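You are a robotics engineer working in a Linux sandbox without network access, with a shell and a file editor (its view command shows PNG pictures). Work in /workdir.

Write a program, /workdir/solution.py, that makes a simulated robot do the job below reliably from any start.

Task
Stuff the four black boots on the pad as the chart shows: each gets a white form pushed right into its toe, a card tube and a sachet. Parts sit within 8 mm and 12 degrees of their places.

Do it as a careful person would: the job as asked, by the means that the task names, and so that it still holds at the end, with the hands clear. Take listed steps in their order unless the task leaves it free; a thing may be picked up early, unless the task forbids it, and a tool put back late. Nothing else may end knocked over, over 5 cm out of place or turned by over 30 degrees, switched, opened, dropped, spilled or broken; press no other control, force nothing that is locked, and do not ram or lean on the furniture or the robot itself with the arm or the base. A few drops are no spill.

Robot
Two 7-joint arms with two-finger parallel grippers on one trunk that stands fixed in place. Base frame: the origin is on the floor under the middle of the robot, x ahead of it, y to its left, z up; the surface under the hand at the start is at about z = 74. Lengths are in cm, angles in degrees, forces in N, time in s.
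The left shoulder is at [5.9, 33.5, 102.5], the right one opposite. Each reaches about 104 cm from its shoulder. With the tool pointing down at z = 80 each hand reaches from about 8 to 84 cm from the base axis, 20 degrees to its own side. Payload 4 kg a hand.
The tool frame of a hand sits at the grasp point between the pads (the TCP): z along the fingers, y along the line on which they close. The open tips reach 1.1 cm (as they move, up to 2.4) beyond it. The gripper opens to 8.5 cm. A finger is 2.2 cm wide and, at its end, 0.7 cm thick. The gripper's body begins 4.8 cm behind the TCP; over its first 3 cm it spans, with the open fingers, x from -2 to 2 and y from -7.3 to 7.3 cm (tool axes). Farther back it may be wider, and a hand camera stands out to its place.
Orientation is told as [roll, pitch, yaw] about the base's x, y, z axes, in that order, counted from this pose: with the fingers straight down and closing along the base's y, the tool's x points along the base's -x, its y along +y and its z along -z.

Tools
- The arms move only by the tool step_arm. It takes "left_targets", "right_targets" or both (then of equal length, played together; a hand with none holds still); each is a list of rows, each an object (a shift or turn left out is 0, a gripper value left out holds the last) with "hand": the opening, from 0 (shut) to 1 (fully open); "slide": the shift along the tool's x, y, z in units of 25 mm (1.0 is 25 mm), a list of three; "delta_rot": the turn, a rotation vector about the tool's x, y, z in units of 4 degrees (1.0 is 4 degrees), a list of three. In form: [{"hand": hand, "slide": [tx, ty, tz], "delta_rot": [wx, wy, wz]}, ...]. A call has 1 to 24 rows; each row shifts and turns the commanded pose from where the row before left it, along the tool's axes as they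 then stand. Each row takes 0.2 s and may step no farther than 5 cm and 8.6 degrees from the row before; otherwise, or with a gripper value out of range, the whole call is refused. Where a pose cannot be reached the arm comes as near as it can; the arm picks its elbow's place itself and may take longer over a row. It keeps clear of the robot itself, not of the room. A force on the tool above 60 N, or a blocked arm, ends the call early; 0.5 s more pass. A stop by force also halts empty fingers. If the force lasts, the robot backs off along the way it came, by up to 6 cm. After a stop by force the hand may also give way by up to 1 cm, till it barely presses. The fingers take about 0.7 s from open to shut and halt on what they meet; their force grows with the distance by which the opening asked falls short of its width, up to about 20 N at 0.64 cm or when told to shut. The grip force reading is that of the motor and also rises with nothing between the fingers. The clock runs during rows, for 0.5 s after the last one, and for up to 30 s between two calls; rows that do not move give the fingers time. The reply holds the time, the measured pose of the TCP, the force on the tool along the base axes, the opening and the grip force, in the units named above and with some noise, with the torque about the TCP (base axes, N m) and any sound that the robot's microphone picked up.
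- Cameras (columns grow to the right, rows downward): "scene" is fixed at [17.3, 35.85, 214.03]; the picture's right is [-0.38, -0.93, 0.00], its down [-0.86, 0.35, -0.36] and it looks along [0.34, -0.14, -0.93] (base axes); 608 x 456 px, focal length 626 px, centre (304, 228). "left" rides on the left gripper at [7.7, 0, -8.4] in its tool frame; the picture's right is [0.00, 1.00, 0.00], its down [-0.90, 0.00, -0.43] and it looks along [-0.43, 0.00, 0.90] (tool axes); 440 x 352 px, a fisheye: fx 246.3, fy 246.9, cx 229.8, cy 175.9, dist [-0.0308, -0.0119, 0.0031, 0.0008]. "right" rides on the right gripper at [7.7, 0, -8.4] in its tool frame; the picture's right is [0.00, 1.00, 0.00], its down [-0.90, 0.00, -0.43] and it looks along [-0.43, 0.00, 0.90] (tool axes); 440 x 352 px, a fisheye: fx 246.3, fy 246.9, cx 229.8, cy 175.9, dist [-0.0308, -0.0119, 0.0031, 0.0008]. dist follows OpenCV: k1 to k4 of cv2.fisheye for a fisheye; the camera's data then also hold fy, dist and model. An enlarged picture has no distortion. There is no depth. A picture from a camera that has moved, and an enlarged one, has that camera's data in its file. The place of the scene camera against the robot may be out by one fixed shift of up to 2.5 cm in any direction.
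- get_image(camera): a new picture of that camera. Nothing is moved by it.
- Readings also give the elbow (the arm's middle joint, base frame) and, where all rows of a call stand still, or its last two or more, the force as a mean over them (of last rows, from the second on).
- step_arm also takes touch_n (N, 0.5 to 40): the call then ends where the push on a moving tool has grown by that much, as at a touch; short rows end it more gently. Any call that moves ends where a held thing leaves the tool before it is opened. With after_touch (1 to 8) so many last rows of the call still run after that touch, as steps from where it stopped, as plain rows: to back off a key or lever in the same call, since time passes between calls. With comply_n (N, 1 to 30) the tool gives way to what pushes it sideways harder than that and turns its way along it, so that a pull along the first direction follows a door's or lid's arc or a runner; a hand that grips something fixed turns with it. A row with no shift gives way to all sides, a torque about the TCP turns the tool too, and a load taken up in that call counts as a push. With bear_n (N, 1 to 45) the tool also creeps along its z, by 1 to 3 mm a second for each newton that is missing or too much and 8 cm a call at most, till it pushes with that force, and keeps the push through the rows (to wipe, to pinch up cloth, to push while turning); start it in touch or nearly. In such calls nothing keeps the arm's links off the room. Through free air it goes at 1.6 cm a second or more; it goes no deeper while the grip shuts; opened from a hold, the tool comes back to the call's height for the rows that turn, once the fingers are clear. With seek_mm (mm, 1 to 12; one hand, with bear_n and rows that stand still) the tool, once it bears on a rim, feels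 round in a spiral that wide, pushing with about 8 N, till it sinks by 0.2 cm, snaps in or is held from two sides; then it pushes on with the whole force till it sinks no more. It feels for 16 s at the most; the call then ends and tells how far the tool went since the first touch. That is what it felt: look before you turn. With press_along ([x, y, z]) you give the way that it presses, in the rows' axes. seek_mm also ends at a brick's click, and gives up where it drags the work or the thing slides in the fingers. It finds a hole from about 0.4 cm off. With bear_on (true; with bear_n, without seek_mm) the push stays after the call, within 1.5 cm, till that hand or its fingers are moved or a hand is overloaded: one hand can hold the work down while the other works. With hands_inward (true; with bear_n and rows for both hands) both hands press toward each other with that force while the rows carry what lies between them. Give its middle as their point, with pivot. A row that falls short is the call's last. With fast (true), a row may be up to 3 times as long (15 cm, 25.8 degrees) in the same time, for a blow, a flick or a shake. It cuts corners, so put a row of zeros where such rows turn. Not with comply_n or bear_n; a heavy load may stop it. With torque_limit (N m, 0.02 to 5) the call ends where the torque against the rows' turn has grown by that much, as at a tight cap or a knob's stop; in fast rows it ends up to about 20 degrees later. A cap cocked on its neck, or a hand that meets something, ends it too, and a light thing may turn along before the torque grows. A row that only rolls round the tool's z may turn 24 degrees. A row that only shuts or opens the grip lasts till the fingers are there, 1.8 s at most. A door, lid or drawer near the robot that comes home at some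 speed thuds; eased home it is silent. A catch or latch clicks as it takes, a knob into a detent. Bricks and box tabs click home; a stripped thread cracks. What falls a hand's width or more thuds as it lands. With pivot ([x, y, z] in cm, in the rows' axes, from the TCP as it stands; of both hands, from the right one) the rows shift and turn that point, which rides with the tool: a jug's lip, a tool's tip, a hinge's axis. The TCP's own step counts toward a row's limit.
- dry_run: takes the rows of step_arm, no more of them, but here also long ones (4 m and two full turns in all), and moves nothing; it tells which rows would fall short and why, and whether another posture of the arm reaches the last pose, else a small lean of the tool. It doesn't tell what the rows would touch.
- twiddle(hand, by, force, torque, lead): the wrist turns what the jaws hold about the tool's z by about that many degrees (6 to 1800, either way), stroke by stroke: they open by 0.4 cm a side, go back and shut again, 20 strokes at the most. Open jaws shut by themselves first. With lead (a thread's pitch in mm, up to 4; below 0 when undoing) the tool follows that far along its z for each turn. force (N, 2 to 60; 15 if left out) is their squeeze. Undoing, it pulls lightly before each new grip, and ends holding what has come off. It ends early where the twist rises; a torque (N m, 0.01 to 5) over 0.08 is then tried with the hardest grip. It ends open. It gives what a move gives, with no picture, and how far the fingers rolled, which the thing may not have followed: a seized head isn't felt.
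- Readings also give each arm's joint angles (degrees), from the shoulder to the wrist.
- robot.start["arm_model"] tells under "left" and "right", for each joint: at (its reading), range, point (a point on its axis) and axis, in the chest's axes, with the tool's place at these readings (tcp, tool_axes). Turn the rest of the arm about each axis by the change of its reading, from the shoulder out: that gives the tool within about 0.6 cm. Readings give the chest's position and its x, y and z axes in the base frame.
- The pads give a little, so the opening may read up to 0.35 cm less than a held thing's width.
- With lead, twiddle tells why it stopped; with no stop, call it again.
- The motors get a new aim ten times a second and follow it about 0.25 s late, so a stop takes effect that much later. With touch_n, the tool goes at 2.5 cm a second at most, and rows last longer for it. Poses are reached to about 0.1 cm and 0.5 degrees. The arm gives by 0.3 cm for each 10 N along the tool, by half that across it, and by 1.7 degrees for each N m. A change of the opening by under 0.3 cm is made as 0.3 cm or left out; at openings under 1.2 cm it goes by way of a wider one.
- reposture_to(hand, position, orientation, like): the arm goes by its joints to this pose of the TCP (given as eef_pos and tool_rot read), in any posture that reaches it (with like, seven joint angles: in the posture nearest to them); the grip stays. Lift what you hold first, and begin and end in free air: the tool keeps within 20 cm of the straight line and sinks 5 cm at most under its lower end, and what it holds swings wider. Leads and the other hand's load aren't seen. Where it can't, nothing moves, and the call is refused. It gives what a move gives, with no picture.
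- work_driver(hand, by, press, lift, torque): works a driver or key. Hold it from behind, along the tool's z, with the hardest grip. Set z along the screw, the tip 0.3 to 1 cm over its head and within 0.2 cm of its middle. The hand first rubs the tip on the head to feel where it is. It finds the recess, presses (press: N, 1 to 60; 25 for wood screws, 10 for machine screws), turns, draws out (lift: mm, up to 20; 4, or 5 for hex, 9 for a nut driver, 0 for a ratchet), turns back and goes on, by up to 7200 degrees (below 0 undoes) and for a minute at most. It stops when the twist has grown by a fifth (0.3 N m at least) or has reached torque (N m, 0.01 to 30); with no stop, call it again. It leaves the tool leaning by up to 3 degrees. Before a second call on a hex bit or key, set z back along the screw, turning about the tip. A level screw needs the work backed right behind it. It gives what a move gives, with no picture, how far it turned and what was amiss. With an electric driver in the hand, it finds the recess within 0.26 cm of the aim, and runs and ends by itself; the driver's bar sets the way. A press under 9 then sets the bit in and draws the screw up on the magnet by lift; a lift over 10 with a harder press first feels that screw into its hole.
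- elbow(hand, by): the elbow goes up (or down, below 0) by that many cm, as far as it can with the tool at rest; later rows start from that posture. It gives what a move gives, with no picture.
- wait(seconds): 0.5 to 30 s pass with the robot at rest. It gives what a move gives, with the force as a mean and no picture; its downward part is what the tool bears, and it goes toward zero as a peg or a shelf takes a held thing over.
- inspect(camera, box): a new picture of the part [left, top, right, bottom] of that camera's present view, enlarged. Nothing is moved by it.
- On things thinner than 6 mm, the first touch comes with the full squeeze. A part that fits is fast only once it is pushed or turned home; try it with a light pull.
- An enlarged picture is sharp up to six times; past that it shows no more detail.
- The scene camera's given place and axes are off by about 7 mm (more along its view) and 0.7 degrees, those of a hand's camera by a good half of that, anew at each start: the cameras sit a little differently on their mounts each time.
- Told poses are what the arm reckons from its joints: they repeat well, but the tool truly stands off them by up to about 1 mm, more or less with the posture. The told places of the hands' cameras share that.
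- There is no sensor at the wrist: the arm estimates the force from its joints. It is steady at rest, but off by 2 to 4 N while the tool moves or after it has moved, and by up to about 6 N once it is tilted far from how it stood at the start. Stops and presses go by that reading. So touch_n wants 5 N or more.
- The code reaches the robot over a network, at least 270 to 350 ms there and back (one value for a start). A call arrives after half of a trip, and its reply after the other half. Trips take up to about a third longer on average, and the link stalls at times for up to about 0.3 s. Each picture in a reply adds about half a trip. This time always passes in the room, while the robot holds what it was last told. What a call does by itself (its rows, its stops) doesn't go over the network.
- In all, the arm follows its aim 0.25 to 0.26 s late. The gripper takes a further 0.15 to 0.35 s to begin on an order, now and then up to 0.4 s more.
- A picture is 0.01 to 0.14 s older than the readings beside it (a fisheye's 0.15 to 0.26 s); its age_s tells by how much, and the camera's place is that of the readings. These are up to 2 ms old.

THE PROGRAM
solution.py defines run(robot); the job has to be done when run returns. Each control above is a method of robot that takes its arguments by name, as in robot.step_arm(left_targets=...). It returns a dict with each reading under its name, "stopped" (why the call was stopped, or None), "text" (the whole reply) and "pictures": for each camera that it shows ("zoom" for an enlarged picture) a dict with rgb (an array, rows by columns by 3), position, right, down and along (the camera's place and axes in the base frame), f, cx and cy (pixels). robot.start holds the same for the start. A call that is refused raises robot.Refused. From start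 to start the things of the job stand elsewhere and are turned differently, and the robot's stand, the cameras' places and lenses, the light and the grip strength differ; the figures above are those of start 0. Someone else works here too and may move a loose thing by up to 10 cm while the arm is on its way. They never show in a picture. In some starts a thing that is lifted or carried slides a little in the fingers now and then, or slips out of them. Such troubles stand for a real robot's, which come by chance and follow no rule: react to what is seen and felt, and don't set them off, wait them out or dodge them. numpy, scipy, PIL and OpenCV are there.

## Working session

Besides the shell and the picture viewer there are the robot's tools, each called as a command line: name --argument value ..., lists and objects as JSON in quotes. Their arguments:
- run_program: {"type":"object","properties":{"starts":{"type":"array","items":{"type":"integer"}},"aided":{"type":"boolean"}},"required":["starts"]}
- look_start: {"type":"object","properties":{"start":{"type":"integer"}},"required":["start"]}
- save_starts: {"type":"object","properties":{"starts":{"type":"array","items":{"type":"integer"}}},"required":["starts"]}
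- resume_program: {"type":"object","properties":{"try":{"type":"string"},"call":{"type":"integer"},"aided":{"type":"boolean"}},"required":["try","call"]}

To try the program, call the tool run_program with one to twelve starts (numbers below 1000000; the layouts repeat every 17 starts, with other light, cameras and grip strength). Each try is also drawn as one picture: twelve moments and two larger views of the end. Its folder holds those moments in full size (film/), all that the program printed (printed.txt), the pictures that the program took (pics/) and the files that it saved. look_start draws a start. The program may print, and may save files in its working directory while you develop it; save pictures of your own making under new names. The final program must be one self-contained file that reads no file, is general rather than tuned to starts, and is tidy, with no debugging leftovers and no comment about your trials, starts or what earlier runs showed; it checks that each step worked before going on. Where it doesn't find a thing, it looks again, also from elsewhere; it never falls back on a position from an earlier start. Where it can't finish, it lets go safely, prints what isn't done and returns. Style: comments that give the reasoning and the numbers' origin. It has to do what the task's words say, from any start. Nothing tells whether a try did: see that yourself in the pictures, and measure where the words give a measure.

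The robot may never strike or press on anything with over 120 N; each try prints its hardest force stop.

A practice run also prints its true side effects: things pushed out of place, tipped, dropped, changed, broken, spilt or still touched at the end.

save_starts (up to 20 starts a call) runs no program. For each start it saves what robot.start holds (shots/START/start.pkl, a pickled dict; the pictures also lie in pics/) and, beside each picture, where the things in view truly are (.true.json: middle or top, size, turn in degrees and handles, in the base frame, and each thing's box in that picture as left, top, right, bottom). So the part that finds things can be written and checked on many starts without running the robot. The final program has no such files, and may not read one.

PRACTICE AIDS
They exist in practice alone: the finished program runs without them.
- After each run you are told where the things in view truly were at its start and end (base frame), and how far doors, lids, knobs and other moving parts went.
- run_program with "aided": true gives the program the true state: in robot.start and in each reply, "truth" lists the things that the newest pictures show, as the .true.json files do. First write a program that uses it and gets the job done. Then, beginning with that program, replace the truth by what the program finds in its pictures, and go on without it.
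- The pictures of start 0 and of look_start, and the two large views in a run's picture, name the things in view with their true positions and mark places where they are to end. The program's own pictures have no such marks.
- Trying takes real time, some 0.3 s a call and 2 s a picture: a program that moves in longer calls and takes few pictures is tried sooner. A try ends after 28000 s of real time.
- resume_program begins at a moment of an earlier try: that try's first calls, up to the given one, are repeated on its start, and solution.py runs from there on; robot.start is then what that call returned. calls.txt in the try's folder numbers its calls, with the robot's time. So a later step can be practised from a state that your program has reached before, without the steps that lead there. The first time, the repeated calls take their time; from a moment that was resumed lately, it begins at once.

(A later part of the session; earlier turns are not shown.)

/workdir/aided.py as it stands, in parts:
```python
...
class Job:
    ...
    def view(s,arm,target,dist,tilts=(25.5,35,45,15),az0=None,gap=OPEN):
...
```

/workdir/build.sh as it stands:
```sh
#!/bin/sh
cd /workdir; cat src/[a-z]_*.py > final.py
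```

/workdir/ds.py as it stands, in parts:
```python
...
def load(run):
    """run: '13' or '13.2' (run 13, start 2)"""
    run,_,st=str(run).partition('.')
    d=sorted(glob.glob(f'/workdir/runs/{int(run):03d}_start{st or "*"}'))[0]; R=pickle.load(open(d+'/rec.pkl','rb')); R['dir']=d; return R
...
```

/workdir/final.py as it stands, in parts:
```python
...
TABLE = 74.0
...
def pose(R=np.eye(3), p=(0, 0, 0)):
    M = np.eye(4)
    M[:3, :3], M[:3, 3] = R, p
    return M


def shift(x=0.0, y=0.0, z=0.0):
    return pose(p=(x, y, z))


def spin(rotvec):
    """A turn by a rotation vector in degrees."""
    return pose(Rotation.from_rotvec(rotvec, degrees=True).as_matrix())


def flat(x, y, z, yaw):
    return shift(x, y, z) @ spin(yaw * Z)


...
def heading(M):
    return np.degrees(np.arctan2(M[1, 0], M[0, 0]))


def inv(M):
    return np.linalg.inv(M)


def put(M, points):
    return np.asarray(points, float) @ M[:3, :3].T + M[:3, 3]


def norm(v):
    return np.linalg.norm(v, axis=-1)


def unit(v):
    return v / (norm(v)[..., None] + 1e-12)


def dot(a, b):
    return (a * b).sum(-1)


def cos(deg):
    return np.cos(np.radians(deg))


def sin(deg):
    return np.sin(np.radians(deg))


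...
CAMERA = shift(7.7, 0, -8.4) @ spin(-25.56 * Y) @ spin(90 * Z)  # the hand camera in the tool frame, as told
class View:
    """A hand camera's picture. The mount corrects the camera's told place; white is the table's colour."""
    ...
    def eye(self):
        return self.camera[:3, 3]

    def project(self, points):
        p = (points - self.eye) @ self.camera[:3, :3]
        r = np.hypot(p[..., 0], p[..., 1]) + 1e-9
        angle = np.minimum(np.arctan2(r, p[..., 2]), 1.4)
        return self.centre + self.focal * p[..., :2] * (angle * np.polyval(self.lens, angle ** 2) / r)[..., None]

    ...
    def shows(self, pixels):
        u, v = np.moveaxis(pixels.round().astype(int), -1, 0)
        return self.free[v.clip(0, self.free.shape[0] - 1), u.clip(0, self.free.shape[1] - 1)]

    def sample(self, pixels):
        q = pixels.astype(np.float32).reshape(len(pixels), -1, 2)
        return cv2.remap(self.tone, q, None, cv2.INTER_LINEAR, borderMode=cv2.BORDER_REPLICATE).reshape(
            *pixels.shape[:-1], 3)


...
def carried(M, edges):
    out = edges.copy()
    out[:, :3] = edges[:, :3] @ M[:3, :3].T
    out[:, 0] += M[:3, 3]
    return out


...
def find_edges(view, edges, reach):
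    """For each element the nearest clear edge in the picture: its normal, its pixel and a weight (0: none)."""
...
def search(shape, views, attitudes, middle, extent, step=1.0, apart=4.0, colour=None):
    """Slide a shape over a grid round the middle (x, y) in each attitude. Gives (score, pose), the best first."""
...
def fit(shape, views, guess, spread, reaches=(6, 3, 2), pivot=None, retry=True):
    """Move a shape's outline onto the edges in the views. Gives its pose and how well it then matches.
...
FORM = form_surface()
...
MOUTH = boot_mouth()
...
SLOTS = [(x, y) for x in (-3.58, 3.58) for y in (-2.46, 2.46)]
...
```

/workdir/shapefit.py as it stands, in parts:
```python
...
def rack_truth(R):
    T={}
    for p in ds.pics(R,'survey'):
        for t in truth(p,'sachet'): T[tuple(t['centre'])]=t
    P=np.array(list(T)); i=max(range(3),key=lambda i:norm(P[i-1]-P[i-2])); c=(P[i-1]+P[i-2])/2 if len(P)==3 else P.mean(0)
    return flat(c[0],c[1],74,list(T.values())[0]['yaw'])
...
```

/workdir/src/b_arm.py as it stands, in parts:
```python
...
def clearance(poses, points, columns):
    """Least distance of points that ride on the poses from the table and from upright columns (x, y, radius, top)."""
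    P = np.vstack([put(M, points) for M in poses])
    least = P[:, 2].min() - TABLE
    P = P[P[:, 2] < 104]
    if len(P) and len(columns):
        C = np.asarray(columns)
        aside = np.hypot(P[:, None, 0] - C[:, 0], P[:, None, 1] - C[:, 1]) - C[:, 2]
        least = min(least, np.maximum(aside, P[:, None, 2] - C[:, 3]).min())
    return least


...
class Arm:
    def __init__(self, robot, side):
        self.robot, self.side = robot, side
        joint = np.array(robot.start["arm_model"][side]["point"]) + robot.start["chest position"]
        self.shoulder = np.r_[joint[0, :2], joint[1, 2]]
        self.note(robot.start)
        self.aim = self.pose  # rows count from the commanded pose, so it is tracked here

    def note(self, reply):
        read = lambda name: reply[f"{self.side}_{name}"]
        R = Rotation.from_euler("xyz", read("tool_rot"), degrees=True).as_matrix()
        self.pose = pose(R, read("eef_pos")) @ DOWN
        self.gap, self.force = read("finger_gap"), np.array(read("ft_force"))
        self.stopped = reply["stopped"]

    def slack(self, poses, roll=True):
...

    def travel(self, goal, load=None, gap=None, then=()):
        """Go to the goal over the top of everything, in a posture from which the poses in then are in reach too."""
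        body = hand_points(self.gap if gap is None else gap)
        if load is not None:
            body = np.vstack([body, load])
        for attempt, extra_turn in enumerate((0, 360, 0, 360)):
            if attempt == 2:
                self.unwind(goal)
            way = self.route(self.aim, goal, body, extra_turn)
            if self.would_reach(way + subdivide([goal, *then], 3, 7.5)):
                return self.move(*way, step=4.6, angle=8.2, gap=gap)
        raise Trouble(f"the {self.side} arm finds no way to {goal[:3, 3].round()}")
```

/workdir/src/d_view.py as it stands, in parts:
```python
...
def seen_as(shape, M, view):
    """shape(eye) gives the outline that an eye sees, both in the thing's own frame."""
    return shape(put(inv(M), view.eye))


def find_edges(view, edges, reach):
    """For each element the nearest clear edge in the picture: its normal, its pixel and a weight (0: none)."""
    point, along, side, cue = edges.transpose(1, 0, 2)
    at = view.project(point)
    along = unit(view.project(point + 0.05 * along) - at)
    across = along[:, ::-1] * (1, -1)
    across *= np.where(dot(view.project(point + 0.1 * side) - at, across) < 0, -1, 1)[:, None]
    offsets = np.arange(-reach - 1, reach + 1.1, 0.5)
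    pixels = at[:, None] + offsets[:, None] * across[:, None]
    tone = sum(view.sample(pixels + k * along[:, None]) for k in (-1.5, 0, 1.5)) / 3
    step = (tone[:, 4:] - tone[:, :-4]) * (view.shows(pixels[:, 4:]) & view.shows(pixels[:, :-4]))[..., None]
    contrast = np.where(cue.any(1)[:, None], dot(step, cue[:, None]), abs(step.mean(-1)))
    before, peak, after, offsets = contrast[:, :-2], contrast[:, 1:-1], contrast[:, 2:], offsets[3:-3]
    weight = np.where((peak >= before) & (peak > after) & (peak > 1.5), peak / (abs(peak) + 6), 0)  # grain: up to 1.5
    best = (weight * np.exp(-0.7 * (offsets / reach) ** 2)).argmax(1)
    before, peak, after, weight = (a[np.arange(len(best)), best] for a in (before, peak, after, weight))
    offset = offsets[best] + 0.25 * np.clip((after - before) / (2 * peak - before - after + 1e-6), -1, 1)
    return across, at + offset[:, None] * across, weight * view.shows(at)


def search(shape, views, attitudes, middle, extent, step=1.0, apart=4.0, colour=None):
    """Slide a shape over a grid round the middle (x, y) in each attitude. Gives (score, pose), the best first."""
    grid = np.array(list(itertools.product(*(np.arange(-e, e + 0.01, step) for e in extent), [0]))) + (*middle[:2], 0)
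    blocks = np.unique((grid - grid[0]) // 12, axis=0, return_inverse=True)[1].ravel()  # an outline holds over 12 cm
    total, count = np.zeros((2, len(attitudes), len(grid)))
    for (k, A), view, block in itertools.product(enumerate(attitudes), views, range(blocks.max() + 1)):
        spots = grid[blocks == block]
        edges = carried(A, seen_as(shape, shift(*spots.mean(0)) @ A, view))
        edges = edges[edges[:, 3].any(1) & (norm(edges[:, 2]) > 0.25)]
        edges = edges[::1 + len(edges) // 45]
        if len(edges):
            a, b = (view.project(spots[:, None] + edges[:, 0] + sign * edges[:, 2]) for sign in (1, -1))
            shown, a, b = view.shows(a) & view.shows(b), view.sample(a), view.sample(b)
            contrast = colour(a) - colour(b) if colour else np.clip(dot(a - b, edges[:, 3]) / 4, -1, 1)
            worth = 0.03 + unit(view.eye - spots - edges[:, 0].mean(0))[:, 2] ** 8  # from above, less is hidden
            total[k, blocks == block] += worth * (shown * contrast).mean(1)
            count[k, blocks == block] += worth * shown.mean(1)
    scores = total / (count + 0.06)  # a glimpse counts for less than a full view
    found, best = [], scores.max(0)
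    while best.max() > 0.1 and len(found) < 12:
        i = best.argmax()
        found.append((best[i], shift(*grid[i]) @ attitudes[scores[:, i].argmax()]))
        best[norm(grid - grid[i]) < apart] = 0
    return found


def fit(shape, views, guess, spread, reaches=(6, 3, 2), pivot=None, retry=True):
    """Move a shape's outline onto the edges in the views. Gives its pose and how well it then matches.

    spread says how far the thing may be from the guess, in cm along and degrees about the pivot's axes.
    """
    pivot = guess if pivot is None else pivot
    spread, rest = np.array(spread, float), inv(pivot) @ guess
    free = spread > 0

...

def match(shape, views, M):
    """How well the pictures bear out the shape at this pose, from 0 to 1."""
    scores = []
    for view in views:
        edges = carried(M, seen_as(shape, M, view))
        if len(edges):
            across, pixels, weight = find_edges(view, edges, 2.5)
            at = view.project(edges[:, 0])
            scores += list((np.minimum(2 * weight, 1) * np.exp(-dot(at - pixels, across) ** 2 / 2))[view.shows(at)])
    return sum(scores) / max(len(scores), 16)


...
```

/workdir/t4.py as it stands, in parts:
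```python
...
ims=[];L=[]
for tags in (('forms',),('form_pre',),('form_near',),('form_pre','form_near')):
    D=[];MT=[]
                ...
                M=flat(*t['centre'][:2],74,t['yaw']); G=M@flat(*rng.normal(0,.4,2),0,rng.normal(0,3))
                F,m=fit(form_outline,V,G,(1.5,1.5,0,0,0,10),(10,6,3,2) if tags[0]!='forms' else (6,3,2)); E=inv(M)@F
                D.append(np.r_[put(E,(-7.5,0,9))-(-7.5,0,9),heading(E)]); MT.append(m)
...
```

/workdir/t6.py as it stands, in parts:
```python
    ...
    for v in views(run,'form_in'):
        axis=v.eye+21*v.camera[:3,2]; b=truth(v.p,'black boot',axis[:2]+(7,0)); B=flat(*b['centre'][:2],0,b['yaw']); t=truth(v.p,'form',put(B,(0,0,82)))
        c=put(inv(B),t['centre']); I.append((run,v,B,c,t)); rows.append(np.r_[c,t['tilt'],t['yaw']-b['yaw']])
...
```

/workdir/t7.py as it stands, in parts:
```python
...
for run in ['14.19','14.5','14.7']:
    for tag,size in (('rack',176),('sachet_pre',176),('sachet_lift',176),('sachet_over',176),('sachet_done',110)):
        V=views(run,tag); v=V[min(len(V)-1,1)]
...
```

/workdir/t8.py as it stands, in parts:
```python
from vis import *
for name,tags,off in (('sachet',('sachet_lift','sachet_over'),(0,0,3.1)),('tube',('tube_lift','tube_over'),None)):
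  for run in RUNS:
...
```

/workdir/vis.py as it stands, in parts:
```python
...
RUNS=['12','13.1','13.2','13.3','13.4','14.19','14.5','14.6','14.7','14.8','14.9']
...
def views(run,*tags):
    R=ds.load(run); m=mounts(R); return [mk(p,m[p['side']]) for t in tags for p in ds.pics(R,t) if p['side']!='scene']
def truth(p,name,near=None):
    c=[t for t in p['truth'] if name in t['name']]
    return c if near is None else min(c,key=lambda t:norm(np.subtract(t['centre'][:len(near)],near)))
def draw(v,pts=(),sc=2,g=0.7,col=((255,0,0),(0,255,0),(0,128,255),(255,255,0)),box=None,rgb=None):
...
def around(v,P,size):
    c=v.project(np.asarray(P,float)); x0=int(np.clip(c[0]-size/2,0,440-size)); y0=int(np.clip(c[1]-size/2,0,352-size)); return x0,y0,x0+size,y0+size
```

```bash
cd /workdir && python -c "import mujoco" 2>&1 | tail -1; ls runs/014_start5; cat > t9.py <<'E'
from vis import *
for run in RUNS:
    V=sorted(views(run,'sachet_over','sachet_done'),key=lambda v:v.p['n'])
    for a,b in zip(V,V[1:]):
        if a.p['tag']=='sachet_over' and b.p['tag']=='sachet_done':
            tool=a.told@inv(CAMERA); p=put(tool,(0,0,3)); T=truth(b.p,'tube',p[:2]); Bt=truth(b.p,'black boot',p[:2]+(8,0)); B=flat(*Bt['centre'][:2],0,Bt['yaw'])
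            s0=truth(a.p,'sachet',p) if truth(a.p,'sachet') else None; s=truth(b.p,'sachet',p[:2]) if truth(b.p,'sachet') else None
            rel=lambda c:put(inv(B),c)
            print(run,'az',round((heading(tool)-Bt['yaw']+90)%180-90),'tool',round(np.degrees(np.arccos(-tool[2,2]))),'tube',rel(T['centre'])[:2],T['tilt'],'rel',rel(s0['centre'] if s0 and norm(s0['centre']-p)<3 else p)[:2],
                  '->',(rel(s['centre']),s['tilt'],round((s['yaw']-Bt['yaw']+90)%180-90)) if s and norm(s['centre'][:2]-p[:2])<3 else None)
E
python t9.py
```

```text
calls.txt
film
film.png
mounts.pkl
pics
printed.txt
rec.pkl
sdf.npy
solution.py
12 az 0 tool 0 tube [-7.9  0.1] 1 rel [-8.2  0.1] -> (array([-8.1,  0.1, 80.3]), 1, -1)
12 az 0 tool 0 tube [-7.9  0.3] 2 rel [-8.2  0.1] -> (array([-8.1,  0. , 80.3]), 2, 3)
12 az 0 tool 0 tube [-8.   0.2] 1 rel [-8.1  0. ] -> (array([-8. ,  0.2, 80.3]), 1, -3)
12 az 1 tool 15 tube [-7.59 -0.53] 15 rel [-7.86 -0.27] -> None
13.1 az 1 tool 0 tube [-7.8  -0.14] 1 rel [-8.2  -0.14] -> (array([-8.1 , -0.04, 80.3 ]), 1, 1)
13.1 az -1 tool 15 tube [-7.8   0.04] 2 rel [-8.1  -0.06] -> (array([-7.9 , -0.06, 80.3 ]), 2, -1)
13.1 az 1 tool 0 tube [-8.    0.06] 1 rel [-8.1  -0.04] -> (array([-7.9 , -0.04, 80.3 ]), 1, 1)
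13.1 az -1 tool 0 tube [-7.8  -0.06] 2 rel [-7.92 -0.  ] -> None
14.19 az 4 tool 0 tube [-7.82  0.05] 1 rel [-8.12 -0.07] -> (array([-8.08,  0.84, 80.3 ]), 16, 5)
14.19 az 4 tool 0 tube [-7.82  0.05] 2 rel [-8.12  0.03] -> (array([-8.44,  0.21, 80.3 ]), 1, 1)
14.19 az 4 tool 15 tube [-7.92  0.05] 1 rel [-8.22  0.03] -> (array([-8.02,  0.04, 80.3 ]), 1, 4)
14.19 az 44 tool 30 tube [-7.82  0.05] 2 rel [-7.63  0.57] -> None
14.5 az 3 tool 0 tube [-7.92  0.19] 1 rel [-8.2  -0.13] -> (array([-8.21, -0.03, 80.3 ]), 1, 3)
14.5 az 2 tool 0 tube [-7.8  -0.17] 2 rel [-8.11  0.02] -> (array([-7.6 , -0.17, 80.3 ]), 2, -4)
14.5 az 2 tool 15 tube [-7.81  0.13] 1 rel [-8.01  0.02] -> (array([-8.41,  0.11, 80.3 ]), 1, 2)
14.5 az 22 tool 30 tube [-7.81  0.03] 2 rel [-8.01  0.02] -> (array([-7.41,  0.04, 80.3 ]), 2, 20)
14.6 az -1 tool 0 tube [-7.8   0.04] 2 rel [-8.    0.14] -> (array([-7.81, -0.76, 80.3 ]), 13, 5)
14.6 az -3 tool 0 tube [-7.82 -0.09] 2 rel [-8.1   0.12] -> (array([-7.81,  0.01, 80.3 ]), 2, -4)
14.6 az -2 tool 15 tube [-7.5   0.26] 2 rel [-8.    0.28] -> (array([-6.7 ,  0.23, 94.4 ]), 44, 2)
14.6 az -1 tool 0 tube [-7.8   0.04] 2 rel [-8.    0.06] -> None
14.7 az 0 tool 0 tube [-7.8  0.1] 1 rel [-8.1 -0.1] -> (array([-7.9, -0.7, 80.3]), 15, 2)
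14.7 az -1 tool 0 tube [-7.91 -0.26] 2 rel [-8.1  -0.06] -> (array([-8.01, -0.76, 80.2 ]), 18, 0)
14.7 az 40 tool 15 tube [-7.6  0. ] 2 rel [-8.1  0. ] -> (array([-7.5, -0.5, 80.2]), 18, 39)
14.7 az 39 tool 30 tube [-7.8  -0.06] 2 rel [-7.55  0.7 ] -> None
14.8 az 0 tool 1 tube [-7.9  0. ] 1 rel [-8.1 -0.1] -> (array([-8.1, -0.1, 80.3]), 1, 0)
14.8 az 0 tool 0 tube [-7.9  0. ] 2 rel [-8.2  0. ] -> (array([-8. ,  0. , 80.3]), 2, -1)
14.8 az 0 tool 0 tube [-7.8  0. ] 1 rel [-8.1  0. ] -> (array([-8. , -0.7, 80.3]), 16, -1)
14.8 az 0 tool 0 tube [-7.7  0.1] 2 rel [-8.03  0.09] -> None
14.9 az -3 tool 0 tube [-7.92 -0.19] 1 rel [-8.12 -0.08] -> (array([-8.02, -0.08, 80.3 ]), 1, -3)
14.9 az -3 tool 0 tube [-7.82 -0.19] 2 rel [-8.21  0.03] -> (array([-7.61, -0.  , 80.3 ]), 2, 3)
```

```bash
cd /workdir && python - <<'E'
s=open('src/b_arm.py').read()
s=s.replace('''        self.aim = self.pose  # rows count from the commanded pose, so it is tracked here
''','''        self.aim = self.pose  # rows count from the commanded pose, so it is tracked here
        self.outward = 1 if side == "left" else -1
        self.calibration = ()
        self.load = None
''')
s=s.replace('''        self.stopped = reply["stopped"]
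''','''        self.stopped, self.text = reply["stopped"], reply["text"]

    def look(self):
        return View(self.robot.get_image(camera=self.side)["pictures"][self.side], self.gap, *self.calibration)
''')
s=s.replace('''    def travel(self, goal, load=None, gap=None, then=()):''','''    def travel(self, goal, gap=None, then=()):''')
s=s.replace('''        if load is not None:
            body = np.vstack([body, load])
''','''        if self.load:
            body = np.vstack([body, put(self.load.in_hand, self.load.hull)])
''')
s=s.replace('''    P = P[P[:, 2] < 104]
    if len(P) and len(columns):
        C = np.asarray(columns)
''','''    P = P[P[:, 2] < 104]
    if len(P):
        C = columns[((columns[:, :2] > P[:, :2].min(0) - 8) & (columns[:, :2] < P[:, :2].max(0) + 8)).all(1)]
''').replace("C[:, 3]).min())","C[:, 3]).min(initial=least))").replace("least = min(least, np.maximum(aside, P[:, None, 2] - C[:, 3]).min(initial=least))","least = np.maximum(aside, P[:, None, 2] - C[:, 3]).min(initial=least)")
open('src/b_arm.py','w').write(s)
E
cat > src/f_things.py <<'E'


# ---------------------------------------------------------------- the things

class Thing:
    """Something on the table. Its class tells how it looks and lies, and how much room it takes."""
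    colour = None
    rests = [shift(z=TABLE)]  # the ways it may lie; the first is upright
    yaws = range(0, 360, 15)
    hint, sure = 0.5, 0.5  # search score worth a fit; match that settles it. Both lie between those of true and false finds.

    def __init__(self, M):
        self.pose = M

    @property
    def centre(self):
        return put(self.pose, self.middle)

    def columns(self):
        points = put(self.pose, self.hull)
        return np.c_[points[:, :2], np.full(len(points), 0.4), points[:, 2]]

    def refit(self, views, spread=1.0, **options):
        """Follow the thing to where the views show it, on the table. False if they do not show it nearby."""
        turn = 0 if len(self.yaws) == 1 and self.pose[2, 2] > 0.9 else 6 * spread
        M, score = fit(self.shape, views, self.pose, (spread, spread, 0, 0, 0, turn), pivot=shift(*self.centre), **options)
        self.score = score
        if score >= self.sure:
            self.pose = M
        return score >= self.sure


class Form(Thing):
    name, shape, colour = "form", staticmethod(form_outline), staticmethod(pulp_colour)
    middle, hull, apart = (0, 0, 4), FORM[::3, ::5].reshape(-1, 3), 6
    hint, sure = 0.33, 0.36


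class Tube(Thing):
    name, shape = "tube", staticmethod(tube_outline)
    middle, hull, apart = (0, 0, 8), np.array([(2.6 * cos(a), 2.6 * sin(a), z) for a in range(0, 360, 30) for z in (0, 4, 8, 12, 16)]), 5
    yaws = [0]
    hint = 0.4


class Rack(Thing):
    name, shape = "rack", staticmethod(rack_outline)
    middle, hull, apart = (0, 0, 2), np.array(list(itertools.product(np.linspace(-6.8, 6.8, 9), np.linspace(-4.3, 4.3, 6), [2.2]))), 8
    yaws = range(0, 180, 12)
    hint, sure = 0.6, 0.47

    def sachets(self, view):
        """The sachets in the slots: a slot with none shows dark wood."""
        pixels = view.project(put(self.pose, [[(x + d, y, 2.4) for d in (-0.8, 0, 0.8)] for x, y in SLOTS]))
        tone = view.sample(pixels).mean(1)
        filled = (tone[:, 2] - tone[:, 0] > -14) & (tone[:, 1] > 130) & view.shows(pixels).all(1)
        return [Sachet(self.pose @ shift(x, y, 0.45)) for (x, y), there in zip(SLOTS, filled) if there]


class Sachet(Thing):
    """4 x 0.8 x 5.2 cm; its frame lies in its lower seam, x along that."""
    name = "sachet"
    middle, hull, apart = (0, 0, 2.6), np.array(list(itertools.product((-1.8, -0.6, 0.6, 1.8), [0], (0, 5.2)))), 3


class Boot(Thing):
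    name, shape = "boot", staticmethod(boot_outline)
    middle, apart = (-6.8, 0, 91), 8
    rests, yaws = [np.eye(4)], (-30, -15, 0, 15, 30)
    hint, sure = 0.55, 0.5

    def __init__(self, M):
        super().__init__(M)
        self.mark, self.tube, self.done = None, None, []

    def columns(self):
        # x, radius and top of the shaft, the pull tab and the vamp
        own = np.array([(-6.6, 3.9, 90.9), (-9.3, 3.3, 91.3), (-3.9, 3.3, 91.3), (-11.5, 1.5, 91.4), (-13, 0.8, 94.1),
                        (1, 4.7, 85), (6, 5, 82), (9, 4.5, 81)] + [(-7.7, 2.8, 93.9)] * (self.tube is not None))
        return np.c_[put(self.pose, own[:, :1] * X)[:, :2], own[:, 1:]]

    def tongue(self, view):
        """The x of a form's rear edge in the boot: a step from dark to light along its middle. None if there is none."""
        x = np.arange(-11.5, -2.4, 0.05)
        line = np.c_[x, 0 * x, tongue_height(x)]
        tone = view.sample(view.project(put(self.pose, [line + y * Y for y in (-0.8, -0.4, 0, 0.4, 0.8)]))).mean((0, 2))
        step = tone[12:] - tone[:-12]
        self.step = step.max()
        return np.average(x[6:-6], weights=np.maximum(step - 0.8 * step.max(), 0)) if step.max() > 20 else None


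def tongue_height(x):
    """The top of a form's tongue sinks as the form slides down from the heel into the toe."""
    return np.interp(x, (-10.2, -8.8, -6.5, -3.9), (87.7, 87.15, 86.4, 85.95))


def spot(kind, views, middle, extent, rests=1, yaws=None):
    """The things of a kind that the views show within the extent round the middle, the surest first."""
    attitudes = [spin(yaw * Z) @ rest for rest in kind.rests[:rests] for yaw in yaws or kind.yaws]
    things = []
    for score, M in search(kind.shape, views, attitudes, middle, extent, 0.9, colour=kind.colour):
        thing = kind(M)
        showing = [view for view in views if view.shows(view.project(thing.centre))]
        showing.sort(key=lambda view: -unit(view.eye - thing.centre)[2])
        if score > kind.hint and showing and thing.refit(showing[:3], 1.2):
            things.append(thing)
    things.sort(key=lambda thing: -thing.score)
    return [a for i, a in enumerate(things) if all(norm(a.centre - b.centre) > kind.apart for b in things[:i])]
E
./build.sh; cat > t10.py <<'E'
from vis import *
rows=[];emp=[];mb=[]
for run in RUNS:
    for v in views(run,'form_in','rim'):
        axis=v.eye+21*v.camera[:3,2]; b=truth(v.p,'black boot',axis[:2]+(7,0)); B0=flat(*b['centre'][:2],0,b['yaw'])
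        B=Boot(B0@flat(.3,-.3,0,2)); ok=B.refit([v]); x=B.tongue(v); mb.append(np.r_[B.score,put(inv(B0),B.centre)[:2]-(-6.8,0),heading(inv(B0)@B.pose)])
        if v.p['tag']=='rim': emp.append(B.step); continue
        t=truth(v.p,'form',put(B0,(0,0,82))); rows.append((put(inv(B0),t['centre'])[0],x or np.nan,B.step))
rows=np.array(rows); mb=np.array(mb); print('boot',mb.mean(0),mb.std(0),mb.min(0),mb.max(0)); print('empty',np.percentile(emp,[0,50,90,100]))
for r in (rows[rows[:,0]<0],rows[rows[:,0]>0]): print(r.mean(0),(r[:,1]-r[:,0]).mean(),(r[:,1]-r[:,0]).std(),r.min(0),r.max(0))
for run in RUNS[5:]:
    R=ds.load(run); from shapefit import rack_truth; K=Rack(rack_truth(R)); out=[]
    for v in sorted(views(run,'rack','sachet_pre'),key=lambda v:v.p['n']):
        K.refit([v],.5); out.append(f'{K.score:.2f}:{len(K.sachets(v))}')
    print(run,out)
E
python t10.py
```

```text
boot [ 0.6   0.1  -0.32  1.03] [0.25 0.22 0.24 1.19] [ 0.28 -0.28 -0.57 -6.11] [0.93 0.3  0.21 2.  ]
empty [ 3.31  6.96 10.72 14.4 ]
[ -1.58  -9.04 114.26] -7.467014716074113 0.23057755596071797 [ -2.7  -10.7   81.61] [ -1.09  -8.54 137.91]
[ 3.84 -4.36 76.33] -8.19391419394961 0.227335598788407 [ 3.69 -4.68 53.24] [ 4.1  -4.01 92.85]
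14.19 ['0.63:4', '0.65:4', '0.74:2', '0.72:2', '0.76:1']
14.5 ['0.59:4', '0.57:4', '0.64:2', '0.67:2', '0.70:1']
14.6 ['0.61:4', '0.64:4', '0.69:2', '0.73:2', '0.72:1']
14.7 ['0.67:4', '0.68:4', '0.70:2', '0.77:2', '0.81:1']
14.8 ['0.63:4', '0.62:4', '0.67:2', '0.74:2', '0.76:1']
14.9 ['0.62:4', '0.61:4', '0.64:2']
```

```bash
cd /workdir && cat > t11.py <<'E'
from vis import *
I=[]
for run in RUNS[::2]:
    for v in views(run,'form_in','rim')[::2]:
        axis=v.eye+21*v.camera[:3,2]; b=truth(v.p,'black boot',axis[:2]+(7,0)); I.append((v,flat(*b['centre'][:2],0,b['yaw'])))
for off in ((0,0,0,0),(.3,-.3,0,2),(.8,.8,0,-3)):
  for reaches in ((6,3,2),(12,6,3,2)):
    mb=[]
    for v,B0 in I:
        B=Boot(B0@flat(*off)); ok=B.refit([v],reaches=reaches); mb.append(np.r_[B.score,put(inv(B0),B.centre)[:2]-(-6.8,0),heading(inv(B0)@B.pose)])
    mb=np.array(mb); print(off,reaches,(mb[:,0]<0.5).mean().round(2),mb.mean(0),mb.std(0))
v,B0=I[3]; M=B0@flat(.3,-.3,0,2); E=carried(M,MOUTH); ac,px,w=find_edges(v,E,6)
F,m=fit(boot_outline,[v],M,(1,1,0,0,0,6),pivot=shift(*put(M,(-6.8,0,91))))
cv2.imwrite('v/a.png',draw(v,[E[:,0],px[w>0],put(F,MOUTH[:,0])],4,0.6,box=around(v,put(M,(-7,0,90)),200))[...,::-1]); print(m,w)
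E
python t11.py
```

```text
(0, 0, 0, 0) (6, 3, 2) 0.0 [ 0.85 -0.14  0.13  0.04] [0.06 0.06 0.13 0.48]
(0, 0, 0, 0) (12, 6, 3, 2) 0.0 [ 0.85 -0.14  0.13  0.04] [0.06 0.06 0.13 0.48]
(0.3, -0.3, 0, 2) (6, 3, 2) 0.7 [ 0.52  0.17 -0.36  1.36] [0.23 0.21 0.27 0.98]
(0.3, -0.3, 0, 2) (12, 6, 3, 2) 0.21 [ 0.77 -0.05 -0.04  0.42] [0.19 0.19 0.28 0.91]
(0.8, 0.8, 0, -3) (6, 3, 2) 1.0 [ 0.34  0.81  1.16 -3.  ] [0.05 0.   0.   0.  ]
(0.8, 0.8, 0, -3) (12, 6, 3, 2) 0.97 [ 0.39  0.78  1.13 -2.87] [0.08 0.16 0.14 0.73]
0.3971601191535082 [0.8  0.78 0.72 0.67 0.68 0.53 0.8  0.75 0.62 0.45 0.42 0.38 0.39 0.26 0.42 0.   0.28 0.3  0.37 0.32 0.4  0.4  0.23 0.89 0.9  0.   0.41 0.   0.   0.46 0.52 0.7  0.74
 0.64 0.53 0.47 0.52 0.6  0.27 0.2  0.   0.   0.   0.   0.   0.4  0.   0.   0.   0.37 0.37 0.22 0.29 0.   0.   0.74]
```

```bash
cd /workdir && python - <<'E'
s=open('src/d_view.py').read()
a=s.index('def find_edges('); b=s.index('def search(')
s=s[:a]+'''def in_picture(view, edges):
    """The elements' pixels, and unit steps along them and across them toward their cue's side."""
    point, along, side, _ = edges.transpose(1, 0, 2)
    at = view.project(point)
    along = unit(view.project(point + 0.05 * along) - at)
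    across = along[:, ::-1] * (1, -1)
    return at, along, across * np.where(dot(view.project(point + 0.1 * side) - at, across) < 0, -1, 1)[:, None]


def contrast(view, cue, a, b, along=np.zeros((1, 1, 2))):
    """How far the tones at the pixels a differ from those at b as the cues say (elements by rows)."""
    step = np.mean([view.sample(a + d) - view.sample(b + d) for d in along], 0)
    return np.where(cue.any(1)[:, None], dot(step, cue[:, None]), abs(step.mean(-1))) * (view.shows(a) & view.shows(b))


def find_edges(view, edges, reach):
    """For each element the nearest clear edge in the picture: its normal, its pixel and a weight (0: none)."""
    at, along, across = in_picture(view, edges)
    offsets = np.arange(-reach, reach + 0.1, 0.5)
    a, b = (at[:, None] + (offsets + k)[:, None] * across[:, None] for k in (1, -1))
    found = contrast(view, edges[:, 3], a, b, [k * along[:, None] for k in (-1.5, 0, 1.5)])
    before, peak, after, offsets = found[:, :-2], found[:, 1:-1], found[:, 2:], offsets[1:-1]
    weight = np.where((peak >= before) & (peak > after) & (peak > 1.5), peak / (abs(peak) + 6), 0)  # grain: up to 1.5
    best = (weight * np.exp(-0.7 * (offsets / reach) ** 2)).argmax(1)
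    before, peak, after, weight = (a[np.arange(len(best)), best] for a in (before, peak, after, weight))
    offset = offsets[best] + 0.25 * np.clip((after - before) / (2 * peak - before - after + 1e-6), -1, 1)
    return across, at + offset[:, None] * across, weight * view.shows(at)


'''+s[b:]
s=s.replace("""            contrast = colour(a) - colour(b) if colour else np.clip(dot(a - b, edges[:, 3]) / 4, -1, 1)
""","""            agrees = colour(a) - colour(b) if colour else np.clip(dot(a - b, edges[:, 3]) / 4, -1, 1)
""").replace("worth * (shown * contrast).mean(1)","worth * (shown * agrees).mean(1)")
a=s.index('def fit('); b=s.index('def match(')
s=s[:a]+'''def fit(shape, views, guess, spread, pivot):
    """Move a shape's outline onto the edges in the views. Gives its pose and how well it then matches.

    spread says how far the thing may be from the guess, in cm along and degrees about the pivot's axes.
    """
    scale, rest = np.diag(spread)[np.nonzero(spread)], inv(pivot) @ guess

    def placed(x):
        change, M = x @ scale, np.tile(np.eye(4), (*x.shape[:-1], 1, 1))
        M[..., :3, :3], M[..., :3, 3] = Rotation.from_rotvec(change[..., 3:], degrees=True).as_matrix(), change[..., :3]
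        return pivot @ M @ rest

    def outlines(M):
        seen = [(view, seen_as(shape, M, view)) for view in views]
        return [(view, edges) for view, edges in seen if len(edges)]

    def settle(x):
        for reach in (5, 3, 2):
            M = placed(x)
            seen = [(view, edges[:, 0], *find_edges(view, carried(M, edges), reach)) for view, edges in outlines(M)]

            def misses(dx):
                M = placed(x + dx)
                return np.concatenate([weight * dot(view.project(put(M, points)) - pixels, across)
                                       for view, points, across, pixels, weight in seen] + [0.4 * (x + dx)])

            x = x + least_squares(misses, 0 * x, loss="cauchy", f_scale=reach / 6, max_nfev=10).x
        return placed(x), match(shape, views, placed(x))

    # Shadows and seams give false edges, so the whole range is tried roughly before the best places are settled.
    tries = np.random.default_rng(0).uniform(-1.2, 1.2, (min(3000, 40 ** len(scale)), len(scale)))
    poses, rough = placed(tries), np.zeros(len(tries))
    for view, edges in outlines(guess):
        edges = edges[::1 + len(edges) // 70]
        across = 2 * in_picture(view, carried(guess, edges))[2][:, None]
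        at = view.project((poses[:, :3, :3] @ edges[:, 0].T + poses[:, :3, 3:]).transpose(2, 0, 1))
        found = contrast(view, edges[:, 3], at + across, at - across)
        rough += (found / (abs(found) + 10)).mean(0)
    starts = [0 * tries[0]]
    for _ in range(3):
        starts.append(tries[rough.argmax()])
        rough[norm(tries - starts[-1]) < 0.35] = -9
    return max(map(settle, starts), key=lambda result: result[1])


'''+s[b:]
open('src/d_view.py','w').write(s)
s=open('src/f_things.py').read()
s=s.replace("def refit(self, views, spread=1.0, **options):","def refit(self, views, spread=1.0):").replace("pivot=shift(*self.centre), **options)","shift(*self.centre))")
open('src/f_things.py','w').write(s)
s=open('t11.py').read()
s=s.replace("((6,3,2),(12,6,3,2))","(0,)").replace(",reaches=reaches","")
s=s[:s.index("v,B0=I[3]")]
open('t11.py','w').write(s)
s=open('t4.py').read()
s=s.replace("(1.5,1.5,0,0,0,10),(10,6,3,2) if tags[0]!='forms' else (6,3,2))","(1.2,1.2,0,0,0,7),shift(*put(G,(0,0,4))))").replace(",('form_pre','form_near')):","):")
open('t4.py','w').write(s)
E
./build.sh; time python t11.py & time python t4.py; wait; python t10.py | head -4
```

```text
(0, 0, 0, 0) 0 0.0 [ 0.85 -0.14  0.12  0.01] [0.06 0.06 0.13 0.43]
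(0.3, -0.3, 0, 2) 0 0.0 [ 0.85 -0.14  0.13  0.04] [0.06 0.06 0.13 0.48]
(0.8, 0.8, 0, -3) 0 0.0 [ 0.85 -0.14  0.13  0.04] [0.06 0.06 0.13 0.48]
('forms',) 46 mean [-0.19  0.05 -0.   -0.31] std [0.14 0.11 0.   0.58] max [0.78 0.3  0.   1.29] match [0.36 0.41 0.49]
('form_pre',) 44 mean [-0.1   0.06 -0.    0.12] std [0.1  0.07 0.   0.34] max [0.42 0.26 0.   0.78] match [0.52 0.57 0.6 ]
('form_near',) 44 mean [-0.13  0.04 -0.    0.34] std [0.16 0.12 0.   0.56] max [0.69 0.33 0.   2.14] match [0.41 0.49 0.56]
boot [ 0.86 -0.13  0.04  0.07] [0.06 0.06 0.15 0.39] [ 0.7  -0.28 -0.33 -0.67] [ 0.96 -0.    0.35  1.45]
empty [ 4.2   7.36 11.39 14.43]
[ -1.58  -8.84 118.44] -7.2654466210615345 0.07347606904796475 [ -2.7  -10.35  99.92] [ -1.09  -8.35 137.95]
[ 3.84 -4.12 79.65] -7.954212412498765 0.039918593449194406 [ 3.69 -4.28 61.15] [ 4.1  -3.92 92.85]
real	0m15.415s
user	0m12.880s
sys	0m0.300s

real	0m26.602s
user	0m35.726s
sys	0m0.811s
```

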